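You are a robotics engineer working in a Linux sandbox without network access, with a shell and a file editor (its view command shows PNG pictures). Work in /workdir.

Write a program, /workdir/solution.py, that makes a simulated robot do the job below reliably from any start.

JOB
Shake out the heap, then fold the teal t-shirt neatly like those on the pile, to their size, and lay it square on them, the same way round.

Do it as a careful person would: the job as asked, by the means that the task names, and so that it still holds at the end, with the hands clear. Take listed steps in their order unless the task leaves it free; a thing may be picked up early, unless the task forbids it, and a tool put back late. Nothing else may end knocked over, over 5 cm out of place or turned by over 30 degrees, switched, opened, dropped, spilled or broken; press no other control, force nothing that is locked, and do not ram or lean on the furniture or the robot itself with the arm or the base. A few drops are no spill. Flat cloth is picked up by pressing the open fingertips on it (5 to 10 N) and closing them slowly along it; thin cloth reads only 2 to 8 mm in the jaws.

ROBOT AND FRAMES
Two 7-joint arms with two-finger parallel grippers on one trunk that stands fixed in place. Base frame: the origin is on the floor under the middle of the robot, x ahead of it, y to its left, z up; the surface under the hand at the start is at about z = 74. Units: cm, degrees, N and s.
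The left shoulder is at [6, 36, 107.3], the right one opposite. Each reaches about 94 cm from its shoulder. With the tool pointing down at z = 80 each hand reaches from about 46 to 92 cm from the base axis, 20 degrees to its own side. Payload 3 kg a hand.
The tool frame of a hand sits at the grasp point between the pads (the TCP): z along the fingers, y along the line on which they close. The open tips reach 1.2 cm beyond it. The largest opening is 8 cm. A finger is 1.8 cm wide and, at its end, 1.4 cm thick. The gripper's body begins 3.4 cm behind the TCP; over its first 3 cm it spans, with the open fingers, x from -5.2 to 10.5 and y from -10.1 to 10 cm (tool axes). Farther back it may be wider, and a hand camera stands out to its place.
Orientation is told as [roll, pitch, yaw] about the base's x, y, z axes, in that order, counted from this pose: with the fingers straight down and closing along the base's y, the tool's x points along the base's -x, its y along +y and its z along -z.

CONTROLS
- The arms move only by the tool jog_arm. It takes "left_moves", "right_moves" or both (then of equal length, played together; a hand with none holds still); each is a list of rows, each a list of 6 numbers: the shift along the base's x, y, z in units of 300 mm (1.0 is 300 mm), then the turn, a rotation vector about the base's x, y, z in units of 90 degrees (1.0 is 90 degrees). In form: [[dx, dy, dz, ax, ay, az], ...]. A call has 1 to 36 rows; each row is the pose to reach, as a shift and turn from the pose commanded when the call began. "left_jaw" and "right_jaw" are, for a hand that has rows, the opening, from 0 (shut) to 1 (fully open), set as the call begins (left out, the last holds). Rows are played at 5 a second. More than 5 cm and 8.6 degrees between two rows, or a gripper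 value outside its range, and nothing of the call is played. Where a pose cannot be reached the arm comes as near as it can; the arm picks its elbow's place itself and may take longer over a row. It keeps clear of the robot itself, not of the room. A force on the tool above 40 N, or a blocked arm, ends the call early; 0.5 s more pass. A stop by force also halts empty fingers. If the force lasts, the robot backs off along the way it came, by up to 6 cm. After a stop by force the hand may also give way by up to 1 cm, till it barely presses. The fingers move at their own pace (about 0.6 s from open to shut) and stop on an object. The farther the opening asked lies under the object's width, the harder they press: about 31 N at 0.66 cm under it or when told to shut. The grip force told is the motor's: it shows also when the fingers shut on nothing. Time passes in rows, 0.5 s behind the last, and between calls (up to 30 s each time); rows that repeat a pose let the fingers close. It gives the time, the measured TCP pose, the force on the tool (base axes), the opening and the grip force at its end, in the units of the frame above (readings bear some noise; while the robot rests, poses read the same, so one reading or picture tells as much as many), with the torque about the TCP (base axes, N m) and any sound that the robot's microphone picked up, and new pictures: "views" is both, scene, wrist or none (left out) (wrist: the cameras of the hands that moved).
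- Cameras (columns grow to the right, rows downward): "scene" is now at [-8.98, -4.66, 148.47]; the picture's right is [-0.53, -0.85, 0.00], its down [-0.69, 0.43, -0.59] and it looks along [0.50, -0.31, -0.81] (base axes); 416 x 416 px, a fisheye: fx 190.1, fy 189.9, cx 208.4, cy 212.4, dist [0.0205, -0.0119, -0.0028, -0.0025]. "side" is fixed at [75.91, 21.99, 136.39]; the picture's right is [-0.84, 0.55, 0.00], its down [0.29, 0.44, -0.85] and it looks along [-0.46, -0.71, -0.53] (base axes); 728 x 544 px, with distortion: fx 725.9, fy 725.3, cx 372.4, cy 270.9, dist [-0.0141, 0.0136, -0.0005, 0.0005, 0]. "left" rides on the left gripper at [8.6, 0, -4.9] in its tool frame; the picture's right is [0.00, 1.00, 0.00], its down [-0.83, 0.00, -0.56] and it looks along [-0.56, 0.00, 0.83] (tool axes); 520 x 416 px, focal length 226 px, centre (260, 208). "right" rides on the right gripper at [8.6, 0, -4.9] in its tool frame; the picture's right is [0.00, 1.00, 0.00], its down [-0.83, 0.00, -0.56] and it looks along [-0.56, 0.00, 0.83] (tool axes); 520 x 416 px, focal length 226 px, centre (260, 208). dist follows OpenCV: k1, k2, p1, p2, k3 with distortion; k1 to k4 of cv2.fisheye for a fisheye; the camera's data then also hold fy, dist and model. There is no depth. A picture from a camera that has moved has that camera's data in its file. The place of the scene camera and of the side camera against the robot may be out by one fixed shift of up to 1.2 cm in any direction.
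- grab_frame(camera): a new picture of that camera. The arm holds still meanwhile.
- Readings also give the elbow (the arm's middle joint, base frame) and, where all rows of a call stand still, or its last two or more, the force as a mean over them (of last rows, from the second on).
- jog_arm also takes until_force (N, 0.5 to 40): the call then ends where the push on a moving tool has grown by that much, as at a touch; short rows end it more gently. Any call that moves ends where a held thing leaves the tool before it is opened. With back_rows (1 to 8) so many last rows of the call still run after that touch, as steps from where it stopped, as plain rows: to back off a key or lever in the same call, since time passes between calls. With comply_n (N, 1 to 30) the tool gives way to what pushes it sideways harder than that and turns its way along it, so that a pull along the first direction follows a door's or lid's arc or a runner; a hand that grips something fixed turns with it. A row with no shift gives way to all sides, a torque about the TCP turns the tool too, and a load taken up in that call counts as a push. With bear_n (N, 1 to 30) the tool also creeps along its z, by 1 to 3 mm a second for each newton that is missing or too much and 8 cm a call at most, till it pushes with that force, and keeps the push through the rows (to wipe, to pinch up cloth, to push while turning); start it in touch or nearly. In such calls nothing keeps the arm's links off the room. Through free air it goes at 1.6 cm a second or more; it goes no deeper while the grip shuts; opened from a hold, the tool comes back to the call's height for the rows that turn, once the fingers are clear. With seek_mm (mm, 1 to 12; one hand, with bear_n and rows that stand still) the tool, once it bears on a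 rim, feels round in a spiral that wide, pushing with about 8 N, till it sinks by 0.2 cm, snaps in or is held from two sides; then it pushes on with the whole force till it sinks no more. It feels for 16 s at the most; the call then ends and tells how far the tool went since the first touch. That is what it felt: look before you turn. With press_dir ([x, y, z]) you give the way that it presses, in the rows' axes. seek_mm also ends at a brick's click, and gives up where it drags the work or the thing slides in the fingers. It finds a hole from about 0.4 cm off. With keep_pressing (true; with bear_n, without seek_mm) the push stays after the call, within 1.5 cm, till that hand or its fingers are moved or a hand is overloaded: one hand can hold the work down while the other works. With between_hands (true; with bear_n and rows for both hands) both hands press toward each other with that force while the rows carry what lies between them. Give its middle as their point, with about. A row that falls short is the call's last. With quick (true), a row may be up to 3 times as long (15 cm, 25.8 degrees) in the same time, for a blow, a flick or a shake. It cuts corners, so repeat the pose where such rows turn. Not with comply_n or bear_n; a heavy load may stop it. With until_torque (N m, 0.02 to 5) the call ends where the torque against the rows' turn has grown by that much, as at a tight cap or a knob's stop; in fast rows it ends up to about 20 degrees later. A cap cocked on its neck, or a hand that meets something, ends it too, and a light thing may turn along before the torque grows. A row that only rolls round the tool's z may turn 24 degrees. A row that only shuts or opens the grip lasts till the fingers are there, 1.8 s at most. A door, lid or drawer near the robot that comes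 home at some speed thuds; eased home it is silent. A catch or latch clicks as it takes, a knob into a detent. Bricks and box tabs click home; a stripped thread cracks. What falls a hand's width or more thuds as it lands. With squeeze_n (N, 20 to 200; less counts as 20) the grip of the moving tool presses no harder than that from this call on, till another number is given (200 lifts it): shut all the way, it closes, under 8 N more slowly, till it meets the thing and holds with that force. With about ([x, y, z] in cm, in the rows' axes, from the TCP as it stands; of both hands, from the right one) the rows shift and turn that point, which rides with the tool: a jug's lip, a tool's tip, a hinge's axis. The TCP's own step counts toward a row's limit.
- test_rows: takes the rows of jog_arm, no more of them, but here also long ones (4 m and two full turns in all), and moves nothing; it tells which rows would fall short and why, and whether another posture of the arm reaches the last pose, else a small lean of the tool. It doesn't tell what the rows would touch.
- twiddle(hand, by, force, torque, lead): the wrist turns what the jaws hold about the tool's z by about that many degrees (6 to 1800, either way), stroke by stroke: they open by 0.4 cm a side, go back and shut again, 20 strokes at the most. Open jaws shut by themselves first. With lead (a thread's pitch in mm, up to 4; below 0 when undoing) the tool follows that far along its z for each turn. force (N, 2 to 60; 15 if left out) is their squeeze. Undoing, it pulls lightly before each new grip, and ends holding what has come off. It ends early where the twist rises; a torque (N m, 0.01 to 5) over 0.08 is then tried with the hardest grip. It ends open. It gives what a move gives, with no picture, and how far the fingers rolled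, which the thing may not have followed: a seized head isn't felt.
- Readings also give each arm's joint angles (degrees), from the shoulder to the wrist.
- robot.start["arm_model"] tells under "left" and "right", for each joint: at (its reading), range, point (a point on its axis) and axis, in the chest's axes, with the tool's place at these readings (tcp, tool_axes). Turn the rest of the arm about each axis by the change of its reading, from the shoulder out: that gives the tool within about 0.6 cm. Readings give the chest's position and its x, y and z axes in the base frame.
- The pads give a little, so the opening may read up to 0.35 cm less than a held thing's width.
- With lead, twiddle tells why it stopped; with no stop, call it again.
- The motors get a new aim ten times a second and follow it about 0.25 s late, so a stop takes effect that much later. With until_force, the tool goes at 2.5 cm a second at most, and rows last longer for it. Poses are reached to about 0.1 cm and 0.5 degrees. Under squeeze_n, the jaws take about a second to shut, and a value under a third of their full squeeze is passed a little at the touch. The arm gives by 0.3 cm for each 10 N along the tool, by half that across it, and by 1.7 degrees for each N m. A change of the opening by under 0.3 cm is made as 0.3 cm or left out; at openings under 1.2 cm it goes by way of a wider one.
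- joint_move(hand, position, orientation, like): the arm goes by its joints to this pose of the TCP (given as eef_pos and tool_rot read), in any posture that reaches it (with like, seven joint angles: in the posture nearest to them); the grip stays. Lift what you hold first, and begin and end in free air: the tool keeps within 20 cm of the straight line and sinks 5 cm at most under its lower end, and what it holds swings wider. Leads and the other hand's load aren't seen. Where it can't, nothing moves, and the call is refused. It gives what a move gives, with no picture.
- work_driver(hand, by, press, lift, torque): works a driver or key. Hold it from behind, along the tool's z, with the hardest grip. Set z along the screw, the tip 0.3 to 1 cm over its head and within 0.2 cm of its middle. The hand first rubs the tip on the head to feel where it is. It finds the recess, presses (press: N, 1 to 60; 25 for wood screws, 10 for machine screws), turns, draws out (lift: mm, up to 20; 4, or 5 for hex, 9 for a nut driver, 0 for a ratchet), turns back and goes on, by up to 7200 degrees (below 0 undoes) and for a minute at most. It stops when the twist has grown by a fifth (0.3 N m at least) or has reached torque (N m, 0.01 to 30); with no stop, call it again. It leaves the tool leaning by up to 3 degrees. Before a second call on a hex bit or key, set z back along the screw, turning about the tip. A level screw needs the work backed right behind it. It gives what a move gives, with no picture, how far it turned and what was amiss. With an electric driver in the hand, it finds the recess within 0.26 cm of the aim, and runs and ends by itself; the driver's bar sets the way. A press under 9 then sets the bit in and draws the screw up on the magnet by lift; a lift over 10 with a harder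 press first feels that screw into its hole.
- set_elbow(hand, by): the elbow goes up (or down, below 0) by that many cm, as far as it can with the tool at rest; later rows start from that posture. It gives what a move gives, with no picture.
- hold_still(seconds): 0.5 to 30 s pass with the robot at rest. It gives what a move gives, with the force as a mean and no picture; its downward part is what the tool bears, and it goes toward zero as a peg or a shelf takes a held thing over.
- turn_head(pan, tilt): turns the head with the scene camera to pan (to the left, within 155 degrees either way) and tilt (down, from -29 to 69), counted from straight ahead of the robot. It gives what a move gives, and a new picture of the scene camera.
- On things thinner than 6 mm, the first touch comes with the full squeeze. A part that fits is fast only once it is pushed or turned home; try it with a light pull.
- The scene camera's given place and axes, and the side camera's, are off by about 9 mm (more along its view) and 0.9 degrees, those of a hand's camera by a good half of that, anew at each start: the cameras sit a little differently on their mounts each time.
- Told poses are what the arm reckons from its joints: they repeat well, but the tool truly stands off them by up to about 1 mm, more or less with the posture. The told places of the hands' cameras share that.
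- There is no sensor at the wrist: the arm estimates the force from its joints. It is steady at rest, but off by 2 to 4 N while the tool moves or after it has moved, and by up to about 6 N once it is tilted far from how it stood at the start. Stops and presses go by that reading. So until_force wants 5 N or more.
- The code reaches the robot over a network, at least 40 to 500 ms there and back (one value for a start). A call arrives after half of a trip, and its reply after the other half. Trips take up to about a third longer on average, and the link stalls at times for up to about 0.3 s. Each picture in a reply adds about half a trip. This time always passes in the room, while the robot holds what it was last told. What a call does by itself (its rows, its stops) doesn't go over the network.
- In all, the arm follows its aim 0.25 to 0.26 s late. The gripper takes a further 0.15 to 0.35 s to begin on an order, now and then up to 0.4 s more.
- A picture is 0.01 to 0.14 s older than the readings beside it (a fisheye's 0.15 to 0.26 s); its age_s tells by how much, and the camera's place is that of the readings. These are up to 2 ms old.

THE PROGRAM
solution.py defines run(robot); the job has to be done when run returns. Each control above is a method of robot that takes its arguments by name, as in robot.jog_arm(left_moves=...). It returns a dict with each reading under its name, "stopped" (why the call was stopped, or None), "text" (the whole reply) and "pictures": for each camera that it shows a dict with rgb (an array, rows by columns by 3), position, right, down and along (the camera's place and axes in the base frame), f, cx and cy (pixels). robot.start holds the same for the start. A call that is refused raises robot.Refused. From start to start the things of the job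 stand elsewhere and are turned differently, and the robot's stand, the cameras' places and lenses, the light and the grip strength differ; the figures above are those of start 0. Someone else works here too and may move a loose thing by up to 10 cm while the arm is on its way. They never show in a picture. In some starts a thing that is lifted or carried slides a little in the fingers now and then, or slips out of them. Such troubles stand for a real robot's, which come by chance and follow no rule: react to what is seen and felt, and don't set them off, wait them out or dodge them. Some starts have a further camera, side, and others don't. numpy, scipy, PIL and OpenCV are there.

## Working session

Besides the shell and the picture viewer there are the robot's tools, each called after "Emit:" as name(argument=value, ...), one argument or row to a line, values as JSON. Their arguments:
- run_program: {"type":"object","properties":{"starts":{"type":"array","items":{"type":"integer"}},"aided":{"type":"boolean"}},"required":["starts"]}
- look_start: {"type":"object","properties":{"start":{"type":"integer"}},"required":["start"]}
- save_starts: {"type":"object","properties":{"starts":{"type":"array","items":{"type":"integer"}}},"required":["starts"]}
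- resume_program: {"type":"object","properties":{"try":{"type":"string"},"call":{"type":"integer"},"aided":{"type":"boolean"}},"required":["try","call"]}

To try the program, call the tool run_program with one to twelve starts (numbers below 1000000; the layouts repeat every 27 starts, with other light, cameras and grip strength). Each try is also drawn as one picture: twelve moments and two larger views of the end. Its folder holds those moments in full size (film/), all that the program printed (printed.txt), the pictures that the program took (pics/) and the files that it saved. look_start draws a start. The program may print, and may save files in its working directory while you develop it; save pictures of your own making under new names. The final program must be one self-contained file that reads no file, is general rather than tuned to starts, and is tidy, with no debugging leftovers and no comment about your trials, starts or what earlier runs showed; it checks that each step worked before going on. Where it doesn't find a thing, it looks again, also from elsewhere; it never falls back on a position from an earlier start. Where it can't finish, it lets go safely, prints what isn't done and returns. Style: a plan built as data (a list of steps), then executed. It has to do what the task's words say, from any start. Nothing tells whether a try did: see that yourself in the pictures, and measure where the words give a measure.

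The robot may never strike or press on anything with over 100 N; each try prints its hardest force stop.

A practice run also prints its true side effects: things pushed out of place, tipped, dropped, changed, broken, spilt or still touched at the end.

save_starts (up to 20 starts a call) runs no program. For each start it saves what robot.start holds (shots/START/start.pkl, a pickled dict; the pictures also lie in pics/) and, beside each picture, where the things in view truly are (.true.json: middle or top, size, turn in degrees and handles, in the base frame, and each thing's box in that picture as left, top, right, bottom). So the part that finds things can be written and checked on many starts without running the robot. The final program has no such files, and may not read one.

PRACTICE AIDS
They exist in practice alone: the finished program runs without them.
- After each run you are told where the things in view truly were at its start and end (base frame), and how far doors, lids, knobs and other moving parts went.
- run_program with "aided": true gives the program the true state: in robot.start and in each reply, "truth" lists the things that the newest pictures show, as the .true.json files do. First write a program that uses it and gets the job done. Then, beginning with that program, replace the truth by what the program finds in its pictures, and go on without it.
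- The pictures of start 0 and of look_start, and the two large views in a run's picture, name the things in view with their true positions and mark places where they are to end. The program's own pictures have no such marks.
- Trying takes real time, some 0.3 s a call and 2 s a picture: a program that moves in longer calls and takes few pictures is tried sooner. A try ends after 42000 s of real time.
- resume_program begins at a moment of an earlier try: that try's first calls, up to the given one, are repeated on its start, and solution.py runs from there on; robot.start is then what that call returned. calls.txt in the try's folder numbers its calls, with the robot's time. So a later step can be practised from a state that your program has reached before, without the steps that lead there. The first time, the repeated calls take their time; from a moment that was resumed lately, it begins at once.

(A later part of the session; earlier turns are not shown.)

```bash
cd /workdir; cat dev/tips.py dev/flat.py dev/ghost.py; cat tools/tops.py tools/v.py tools/fake.py mk.sh
```

```text
from scipy.signal import find_peaks
def tip_rays(cam,axis):
    """Rays to the downward tips of cloth that hangs about a vertical axis."""
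    d=np.array(axis[:2])-cam.pos[:2]; dist=np.linalg.norm(d); f=np.r_[d/dist,0]; l=np.array([-f[1],f[0],0])
    S,Z=np.meshgrid(np.arange(-24,24,.2),np.arange(-0.2*dist,1.0*dist,.2))
    P=cam.pos+dist*f+S[...,None]*l+Z[...,None]*[0,0,1.]
    uv=cam.project(P).astype(np.float32)
    m=cv2.remap(teal(cam.rgb).astype(np.uint8),uv[...,0],uv[...,1],cv2.INTER_NEAREST)>0
    m=ndi.binary_opening(ndi.binary_closing(m,iterations=2),iterations=2)
    lab,n=ndi.label(m)
    if n==0: return [],m
    m=lab==1+np.argmax(ndi.sum(m&(Z>0.25*dist),lab,range(1,n+1)))
    low=np.where(m.any(0),m.argmax(0),len(m)).astype(float)
    pk,_=find_peaks(-ndi.gaussian_filter1d(low,2),prominence=7)
    out=[]
    for j in pk:
        i=int(low[max(j-3,0):j+4].min()); lab,_=ndi.label(m[i:i+10]); k=lab[:,j][lab[:,j]>0]
        if len(k)==0: continue
        s=np.nonzero(lab==k[0])[1].mean()
        out.append(unit(dist*f+(-24+.2*s)*l+[0,0,Z[i,0]]))
    return out,m
def tips(cams,axis):
    a,b=cams; found=[]
    for i,u in enumerate(tip_rays(a,axis)[0]):
        for j,v in enumerate(tip_rays(b,axis)[0]):
            t=np.linalg.lstsq(np.c_[u,-v],b.pos-a.pos,rcond=None)[0]; p,q=a.pos+t[0]*u,b.pos+t[1]*v
            if min(t)>8 and np.linalg.norm((p+q)[:2]/2-axis[:2])<18: found.append((np.linalg.norm(p-q),i,j,(p+q)/2))
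    out=[]; used=set()
    for e,i,j,p in sorted(found,key=lambda f:f[0]):
        if e<2 and ('a',i) not in used and ('b',j) not in used: out.append(p); used|={('a',i),('b',j)}
    return sorted(out,key=lambda p:p[2])
from scipy.optimize import minimize
class Plan:
    """Top view of the table: 4 px per cm, row = x, column = y."""
    X0,X1,Y0,Y1,RES=10,102,-120,30,4
    def __init__(s,cam,z,pile=None):
        X,Y=np.meshgrid(np.arange(s.X0,s.X1,1/s.RES),np.arange(s.Y0,s.Y1,1/s.RES),indexing='ij')
        uv=cam.project(np.stack([X,Y,np.full_like(X,z)],-1)).astype(np.float32)
        s.rgb=cv2.remap(cam.rgb,uv[...,0],uv[...,1],cv2.INTER_LINEAR)
        m=ndi.binary_opening(teal(s.rgb,0.68)&(s.rgb[...,1]>22)&(X>20),iterations=1)
        if pile is not None:
            d=np.stack([X,Y],-1)-pile[0]; m&=~((abs(d@pile[1])<24)&(d@left_of(pile[1])>-16))
        lab,n=ndi.label(ndi.binary_fill_holes(m))
        s.mask=lab==1+np.argmax(np.bincount(lab.ravel())[1:])
        s.sdf=(ndi.distance_transform_edt(~s.mask)-ndi.distance_transform_edt(s.mask))/s.RES
        c=max(cv2.findContours(s.mask.astype(np.uint8),cv2.RETR_EXTERNAL,cv2.CHAIN_APPROX_NONE)[0],key=len)[:,0,::-1]
        s.outline=c/s.RES+[s.X0,s.Y0]
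    def px(s,p): return (np.asarray(p)[...,:2]-[s.X0,s.Y0])*s.RES
    def dist(s,p): return ndi.map_coordinates(s.sdf,np.moveaxis(s.px(p),-1,0),order=1,mode='nearest')
    def edge(s,p,d,reach=30):
        t=np.arange(0,reach,.1); out=s.dist(p+t[:,None]*d)>0
        return t[out.argmax()] if out.any() and not out[0] else None
def left_of(e): return np.array([-e[1],e[0]])
NECKLINE=np.array([[0,3,5,7.2,8,9,10,12,14,17,21],[1.65,1.4,1.0,0.2,1.2,1.9,2.35,3.0,3.65,4.55,6.2]])
def collar(plan,near,heading,within=14,spread=24,span=(-15,15)):
    u=np.r_[np.arange(span[0],span[1]+.1,1.),[k*t for k in(1,-1) for t in(6.5,7.2,7.2,7.6,8.5,9.5) if span[0]<k*t<span[1]]]
    v=-np.interp(abs(u),*NECKLINE)
    def cost(q):
        e=np.stack([np.cos(q[...,2]),np.sin(q[...,2])],-1)[...,None,:]; w=np.stack([-e[...,1],e[...,0]],-1)
        p=q[...,None,:2]+u[:,None]*w+v[:,None]*e
        return np.minimum(abs(plan.dist(p)),1.0).mean(-1)+0.3*(plan.dist(p-2*e)>0).mean(-1)+0.3*(plan.dist(p+2*e)<0).mean(-1)
    c=plan.outline[::2]; a=np.radians(heading+np.arange(-spread,spread+1,4))
    c=c[np.linalg.norm(c-near,axis=1)<within]
    Q=np.concatenate([c[:,None]+1.6*np.c_[np.cos(a),np.sin(a)],np.broadcast_to(a[:,None],(len(c),len(a),1))],-1).reshape(-1,3)
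    k=cost(Q); best=min((minimize(cost,Q[i],method='Nelder-Mead',options=dict(initial_simplex=Q[i]+np.vstack([np.zeros(3),np.diag([.6,.6,.05])]),xatol=.02,fatol=.002)) for i in np.argsort(k)[:6]),key=lambda r:r.fun)
    return best.x[:2],np.array([np.cos(best.x[2]),np.sin(best.x[2])]),best.fun
GHOST=True
_play=B2.play; _call=B2.call
def gplay(s,poses,jaws={},**k):
    k.pop('bear_n',0); k['views']='wrist' if k.get('tag') in('hang','look','release+look') else None
    def up(p):
        d=np.linalg.norm(p[:2]-[58,-41]); return np.r_[p[:2],max(p[2],float(np.interp(d,[16,22],[92,81.5])))]
    P={}
    for h,v in poses.items():
        P[h]=[(up(p),R) for p,R in v]
    r=_play(s,P,{},**k)
    t=s.last['t']; s.seen=getattr(s,'seen',0)+(k.get('tag')=='release+look')
    C,N=[([[38,-19,92],[42,0,120],[42,0,130],[51,3,98]],[42,0,150]),([[0,0,74],[0,0,74],[0,0,0],[67,-42,0]],[51,-74,0]),([[0,0,74],[34,-34,74],[0,0,0],[0,0,0]],[69.7,-88,74]),([[0,0,74],[29,-35,74],[0,0,0],[0,0,0]],[0,0,74])][min(s.seen,3)]
    s.tr=dict(own_corners=C,neck=N); return r
B2.play=gplay
def side(b): pass
def collar(*a,**k): raise Exception('ghost')
Plan.edge=lambda *a:None
import sys,re,glob
exec(open('/workdir/tools/v.py').read())
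from PIL import Image, ImageDraw
def calls(run,k,tag):
    return [int(m.group(1)) for m in re.finditer(r'^#(\d+) '+re.escape(tag),open(f'/workdir/runs/{run}_start{k}/log.txt').read(),re.M)]
def tops(run,ks,tag,idx,box,res,out,cols,z=74.4,cam='right',gain=1.6):
    ims=[]
    for k in ks:
        c=calls(run,k,tag)
        if len(c)<=idx: continue
        f=f'/workdir/runs/{run}_start{k}/p{c[idx]:03d}_{cam}'
        im,_=top(load(f),z,box,res); im=np.clip(im.astype(float)*gain,0,255).astype(np.uint8)
        cv2.putText(im,str(k),(im.shape[1]-40,20),0,0.7,(255,255,0),2); ims.append(im)
    while len(ims)%cols: ims.append(ims[0]*0)
    Image.fromarray(np.vstack([np.hstack(ims[i:i+cols]) for i in range(0,len(ims),cols)])).save(out)
KS=[0,2,3,5,6,8,1,11,12,17,15,9]
def finals(run,ks,out,tag='release+look',idx=-1,cols=4,res=8,z=79):
    ims=[]
    for k in ks:
        L=open(f'/workdir/runs/{run}_start{k}/log.txt').read(); c=calls(run,k,tag)
        if 'length lay' not in L: continue
        m=re.findall(r'P \[([-\d.]+), ([-\d.]+), [\d.]+\] ([-\d.]+)',L)[-1]; o=np.array(m[:2],float); e=along(float(m[2])+90); w=left_of(e)
        cam=load(f'/workdir/runs/{run}_start{k}/p{c[idx]:03d}_right')
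        S,U=np.meshgrid(np.arange(26,-26,-1/res),np.arange(24,-24,-1/res),indexing='ij'); P=o+S[...,None]*e+U[...,None]*w
        uv=cam.project(np.concatenate([P,np.full(S.shape+(1,),z)],-1)).astype(np.float32); im=cv2.remap(cam.rgb,uv[...,0],uv[...,1],cv2.INTER_CUBIC)
        im=np.clip(255*(im/255.)**0.75,0,255).astype(np.uint8)
        cv2.rectangle(im,(int((24-14.3)*res),int((26-18.6)*res)),(int((24+14.3)*res),int((26+18.6)*res)),(255,0,0),1)
        cv2.putText(im,str(k),(5,20),0,0.7,(255,255,0),2); ims.append(im)
    while len(ims)%cols: ims.append(ims[0]*0)
    Image.fromarray(np.vstack([np.hstack(ims[i:i+cols]) for i in range(0,len(ims),cols)])).save(out)
import os,sys
sys.path.insert(0,'/workdir/tools')
from ld import load,save,grid
_d=os.getcwd(); os.makedirs('/tmp/dry',exist_ok=True); os.chdir('/tmp/dry')
for f in 'base kin keys bot2 bot4 tips flat'.split(): exec(open(f'/workdir/dev/{f}.py').read())
os.chdir(_d)
def top(cam,z=74.4,box=(15,95,-105,20),res=6):
    im=grid(cam.ortho(z,*box,res),*box,res); return im,(lambda p:(int((box[3]-p[1])*res),int((box[1]-p[0])*res)))
# dry run: kinematics only
import sys,os; os.makedirs('/tmp/dry',exist_ok=True); os.chdir('/tmp/dry')
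exec(open('/workdir/solution.py').read())
class Fake:
    def __init__(s,k):
        s.start=pickle.load(open(f'/workdir/shots/{k}/start.pkl','rb')); s.st=dict(s.start); import json; s.start['truth']=json.load(open(f'/workdir/shots/{k}/pics/000_scene.true.json'))['things']; s.k=0
        s.A={h:Arm(s.start['arm_model'][h]) for h in OTHER}; s.q={h:s.A[h].q0.copy() for h in OTHER}
    def rep(s,views=None):
        r=dict(s.st); r['pictures']={c:p for c,p in s.start['pictures'].items()} if views else {}
        t=s.st['t']; C,N=([[36,3,92],[42,0,120],[42,0,130],[51,3,98]],[42,0,150]) if t<25 else ([[31,-34,74],[29,-81,74],[0,0,0],[0,0,0]],[0,0,0]) if t<50 else ([[23,-1,74],[28,-47.5,74],[0,0,0],[0,0,0]],[86,-17.6,74])
        r['truth']=[dict(name='teal t-shirt',centre=[0,0,0],own_corners=C,neck=N,lies_open=0,top_z=0)]; return r
    def turn_head(s,**k): return s.rep(1)
    def joint_move(s,hand,position,orientation,like):
        s.q[hand]=np.radians(like); s.st[hand+'_eef_pos']=position; s.st[hand+'_tool_rot']=orientation; log('like',np.round(like)); return s.rep()
    def set_elbow(s,**k): return s.rep()
    def grab_frame(s,**k): return s.rep(1)
    def jog_arm(s,views=None,quick=False,**k):
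        for h in OTHER:
            if h+'_moves' in k:
                p0=np.array(s.st[h+'_eef_pos']); Rs=rpy(*s.st[h+'_tool_rot']); pp,RR=p0,Rs; w=0
                for m in k[h+'_moves']:
                    p=p0+30*np.array(m[:3]); R=Rot.from_rotvec(np.array(m[3:])*np.pi/2).as_matrix()@Rs
                    assert np.linalg.norm(p-pp)<=(15 if quick else 5) and np.degrees(Rot.from_matrix(R@RR.T).magnitude())<(25.8 if quick else 8.6)
                    s.q[h],e,r=s.A[h].ik(p,R,s.q[h]); pp,RR=p,R
                    if e>.5 or r>3: log('   SHORT',h,p.round(),round(e,1),round(r),np.degrees(s.q[h]).round())
                s.st[h+'_eef_pos']=p.round(2).tolist(); s.st[h+'_tool_rot']=to_rpy(R).tolist(); n=len(k[h+'_moves'])
        s.st['t']=round(s.st['t']+.2*n+.8,1); return s.rep(views)
cv2.imwrite=lambda *a:0
for k in sys.argv[1:]: run(Fake(int(k)))
#!/bin/bash
cd /workdir; cat "$@" > solution.py
```

```bash
cd /workdir; for k in 5 12 9; do echo == $k; grep -v '^      J' runs/022_start$k/log.txt | cut -c1-230 | tail -32; done
```

```text
== 5
#17 shoulder press t=52.7 w=127  | l [36.0, -17.86, 92.08] F[-1.8, 0.0, -1.9] o0.26 | r [56.99, -50.76, 75.5] F[-0.8, -0.2, 7.4] o7.97
    T [[35.7, -16.5, 87.5], [49.7, -47.5, 74.2], [41.3, -86.0, 75.8], [61.3, -38.0, 74.1]] neck [46.3, -71.1, 74.2] open 0.36 top 93.8
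    P [48.9, -7.8, 76.9] -88.0
#18 shoulder shut t=56.8 w=285  | l [36.0, -17.86, 92.08] F[-1.7, 0.0, -1.8] o0.26 | r [57.01, -50.73, 75.52] F[-2.1, -1.0, 6.7] o0.5
    T [[35.7, -16.5, 87.5], [50.4, -46.5, 74.2], [41.6, -85.6, 75.8], [61.4, -42.1, 74.1]] neck [48.2, -69.4, 74.2] open 0.34 top 93.8
    P [48.9, -7.8, 76.9] -88.0
#19 side hang t=61.7 w=361  | l [34.5, -32.31, 135.96] F[-3.4, -2.3, -2.0] o0.26 | r [28.81, -82.74, 132.88] F[0.2, 2.7, -1.3] o0.48
    T [[31.4, -34.8, 132.5], [32.1, -27.9, 90.5], [24.5, -74.9, 76.6], [32.7, -78.4, 123.5]] neck [31.1, -87.6, 111.3] open 0.12 top 136.4
#20 tauten t=65.2 w=231 stopped in row 10 (right hand): the force on the tool changed by as much as was asked; the | l [34.3, -32.63, 135.9] F[-3.5, -6.6, -3.5] o0.26 | r [28.46, -86.48, 132.58] F[0.5, 7.1, -2.1] o0.48
    T [[31.3, -35.1, 132.4], [32.0, -29.2, 90.8], [26.6, -76.4, 76.8], [32.8, -81.3, 124.3]] neck [30.6, -90.4, 111.1] open 0.11 top 136.4
span 50.843361415232955 54.26739813184339 pull 7.150058333693953 -6.971018243766445
#21 grab_frame t=65.2 w=38  | l [34.3, -32.63, 135.9] F[-3.5, -6.6, -3.5] o0.26 | r [28.46, -86.48, 132.58] F[0.5, 7.1, -2.1] o0.48
    T [[31.3, -35.1, 132.4], [32.1, -29.7, 90.7], [26.5, -76.5, 76.9], [32.8, -81.3, 124.5]] neck [30.6, -90.4, 111.2] open 0.1 top 136.4
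hem hangs 45.7 sleeve 55.68000000000001
#22 lay t=71.2 w=261  | l [62.01, -26.18, 91.82] F[-3.0, -5.4, -2.8] o0.26 | r [76.82, -77.63, 84.48] F[-2.3, 2.3, -1.2] o0.48
    T [[59.2, -28.7, 88.2], [33.6, -25.5, 74.4], [28.0, -77.1, 74.2], [80.0, -71.4, 77.3]] neck [64.9, -85.2, 74.2] open 0.71 top 92.3
    P [48.9, -7.8, 76.9] -88.0
#23 release+look t=76.0 w=117  | l [40.01, -9.93, 100.02] F[0.3, 0.4, -0.9] o3.58 | r [54.01, -62.17, 130.03] F[-1.2, -0.3, -0.8] o3.6
    T [[65.5, -29.6, 77.6], [33.6, -25.5, 74.4], [29.2, -78.1, 74.2], [74.6, -55.0, 74.1]] neck [66.5, -80.1, 74.2] open 0.69 top 78.6
    P [48.9, -7.8, 76.9] -88.0
diag 63.746137137868985
collar [ 66.85340713 -82.0271439 ] -60.73164951682054 0.2899183700081001 truth [ 66.7839487  -81.77611847] -80.38489707171705
corner [ 35.5 -38.5] 94.39870535499554 -87.66269414087618 truth [ 33.6 -25.5]
Traceback (most recent call last):
  File "solution.py", line 456, in run
    plan=diagonal(b,V); plan=sideways(b,V,plan); strip=sides(b,V,plan); length(b,V,strip)
                                                       ~~~~~^^^^^^^^^^
  File "solution.py", line 410, in sides
    assert np.linalg.norm(k-Hr)<7
           ^^^^^^^^^^^^^^^^^^^^^^
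AssertionError

== 12
    P [52.9, -11.3, 76.9] -87.0
#16 side hang t=47.1 w=130  | l [40.45, -24.8, 111.69] F[-0.3, -0.4, -1.9] o0.29 | r [49.8, -73.5, 113.93] F[1.9, 2.4, -0.7] o0.45
    ['left hand out of reach, approached as far as the arm can: row 5 (row 5: the arm would meet the other arm; short by 5.6 cm and 6.0 degrees)']
    T [[40.2, -24.2, 112.2], [49.3, -31.8, 74.2], [42.5, -79.1, 76.7], [53.2, -72.6, 99.3]] neck [52.4, -82.0, 97.7] open 0.19 top 115.7
    P [52.9, -11.3, 76.9] -87.0
#17 set_elbow t=49.6 w=152  | l [40.36, -24.78, 111.78] F[-1.9, 0.4, -1.5] o0.29 | r [49.71, -73.52, 114.0] F[0.5, 2.7, 0.2] o0.45
#18 tauten t=52.4 w=163  | l [40.34, -24.78, 111.78] F[-1.4, 0.7, -1.3] o0.29 | r [50.66, -78.47, 114.18] F[0.7, 3.6, -0.8] o0.45
    T [[40.1, -24.2, 112.2], [49.3, -31.8, 74.2], [42.0, -79.2, 76.5], [54.6, -76.0, 99.7]] neck [52.1, -85.1, 97.3] open 0.19 top 116.0
    P [52.9, -11.3, 76.9] -87.0
span 49.67835041544757 54.7254830951724 pull -1.008366815344641 -3.4360037837915423
#19 grab_frame t=52.4 w=11  | l [40.34, -24.78, 111.78] F[-1.4, 0.7, -1.3] o0.29 | r [50.66, -78.47, 114.18] F[0.7, 3.6, -0.8] o0.45
    T [[40.1, -24.2, 112.2], [49.3, -31.8, 74.2], [42.0, -79.2, 76.5], [54.7, -76.0, 99.7]] neck [52.1, -85.1, 97.3] open 0.19 top 116.0
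    P [52.9, -11.3, 76.9] -87.0
hem hangs 38.08 sleeve 37.68000000000001
#20 lay t=57.2 w=282  | l [61.96, -30.11, 84.13] F[-2.3, 0.4, -1.1] o0.29 | r [77.05, -82.28, 81.42] F[1.5, 3.5, 0.7] o0.45
    T [[61.8, -29.5, 84.6], [42.6, -35.2, 74.2], [38.4, -80.4, 76.1], [74.0, -80.7, 75.4]] neck [66.4, -93.2, 74.9] open 0.61 top 86.1
    P [52.9, -11.3, 76.9] -87.0
#21 release+look t=61.2 w=99  | l [39.92, -10.05, 100.01] F[1.4, 0.0, -0.2] o3.58 | r [54.0, -61.99, 129.96] F[-0.1, 0.8, -2.3] o3.55
    T [[66.5, -26.8, 75.1], [42.6, -35.2, 74.2], [38.4, -80.4, 76.1], [73.9, -80.6, 75.0]] neck [66.1, -93.7, 74.2] open 0.64 top 78.9
    P [52.9, -11.3, 76.9] -87.0
diag 63.04363568196238
collar [ 79.90388259 -88.65424031] -54.96540562220613 0.26822478575072767 truth [ 66.1127356  -95.39995229] -89.5707631158902
corner [ 34.  -36.5] 13.324531261890785 -80.53767779197439 truth [ 42.6 -35.2]
Traceback (most recent call last):
  File "solution.py", line 456, in run
    plan=diagonal(b,V); plan=sideways(b,V,plan); strip=sides(b,V,plan); length(b,V,strip)
                                                       ~~~~~^^^^^^^^^^
  File "solution.py", line 410, in sides
    assert np.linalg.norm(k-Hr)<7
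           ^^^^^^^^^^^^^^^^^^^^^^
AssertionError

== 9
    T [[35.2, -34.7, 135.4], [36.4, -32.2, 96.7], [29.4, -82.2, 77.9], [33.8, -83.5, 113.0]] neck [32.1, -97.8, 111.6] open 0.12 top 138.7
span 53.546141784446064 58.523456835699655 pull 2.1851621069361142 -5.060401944378916
#18 grab_frame t=53.0 w=24  | l [34.51, -37.19, 135.98] F[-1.0, -1.3, -4.9] o0.28 | r [28.86, -94.62, 126.24] F[0.4, 5.1, 0.1] o0.38
    T [[35.2, -34.7, 135.4], [36.3, -32.2, 96.7], [29.4, -82.2, 77.9], [33.8, -83.5, 113.0]] neck [32.2, -97.8, 111.6] open 0.12 top 138.7
hem hangs 39.77999999999999 sleeve 48.33999999999999
#19 lay t=55.4 w=123  | l [34.23, -37.24, 134.61] F[0.4, -1.5, -2.8] o0.28 | r [31.73, -94.62, 123.75] F[-0.6, 3.4, 1.2] o0.38
    ['left hand out of reach, approached as far as the arm can: row 2 (row 2: the arm would meet the other arm; short by 2.4 cm and 0.0 degrees)']
    T [[34.9, -34.8, 134.0], [35.5, -31.6, 95.3], [31.1, -81.7, 75.8], [37.4, -83.2, 111.2]] neck [35.2, -97.5, 109.1] open 0.12 top 137.3
#20 release+look t=59.6 w=199  | l [40.03, -9.95, 99.95] F[1.9, 0.0, 0.1] o3.6 | r [54.14, -61.98, 129.88] F[-2.6, 0.8, 1.4] o3.6
    T [[33.4, -46.0, 79.1], [31.6, -40.1, 74.2], [30.2, -82.1, 74.2], [44.3, -84.5, 74.1]] neck [36.0, -100.1, 75.7] open 0.24 top 81.1
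    P [45.4, -12.9, 76.9] -89.0
diag 60.16111701090663
collar [  41.0580259  -101.84006547] -68.71292634813511 0.7183112445245794 truth [  35.49552875 -101.72342501] -107.2623723441725
corner [ 30.25 -40.  ] -35.36246188706905 -104.32271997820357 truth [ 31.6 -40.1]
shoulder None A [ 23.80466625 -91.49338425] C [ 37.23705476 -47.77888589]
#21 AC near t=62.5 w=7  | l [37.62, -41.84, 86.98] F[0.9, 0.8, -1.3] o7.94 | r [27.78, -87.61, 90.32] F[0.8, 0.5, 1.2] o7.98
    ['left hand out of reach, approached as far as the arm can: row 6 (row 6: the arm is stretched; short by 1.0 cm and 1.0 degrees)']
NOT THERE
#22 nearer t=63.6 w=2  | l [37.66, -41.81, 86.7] F[2.2, 0.4, -0.5] o7.94 | r [27.47, -87.93, 89.27] F[-0.4, 1.4, 1.9] o7.98
    ['left hand out of reach, approached as far as the arm can: row 1 (row 1: the arm is stretched; short by 0.8 cm and 1.0 degrees)']
Traceback (most recent call last):
  File "solution.py", line 456, in run
    plan=diagonal(b,V); plan=sideways(b,V,plan); strip=sides(b,V,plan); length(b,V,strip)
                                                       ~~~~~^^^^^^^^^^
  File "solution.py", line 416, in sides
    pinch(b,{'left':(at(C,TABLE+TIP+0.9*math.sin(math.radians(lean))),hand(a1,a1,lean)),'right':(at(A,TABLE+TIP),hand(a0))},tag='AC',opening=V['po'])
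    ~~~~~^^^^^^^^^^^^^^^^^^^^^^^^^^^^^^^^^^^^^^^^^^^^^^^^^^^^^^^^^^^^^^^^^^^^^^^^^^^^^^^^^^^^^^^^^^^^^^^^^^^^^^^^^^^^^^^^^^^^^^^^^^^^^^^^^^^^^^^^^^^^
  File "solution.py", line 320, in pinch
    assert all(np.linalg.norm(b.pos(h)-p-[0,0,1.3])<3 for h,(p,R) in poses.items())
           ~~~^^^^^^^^^^^^^^^^^^^^^^^^^^^^^^^^^^^^^^^^^^^^^^^^^^^^^^^^^^^^^^^^^^^^^
AssertionError
```

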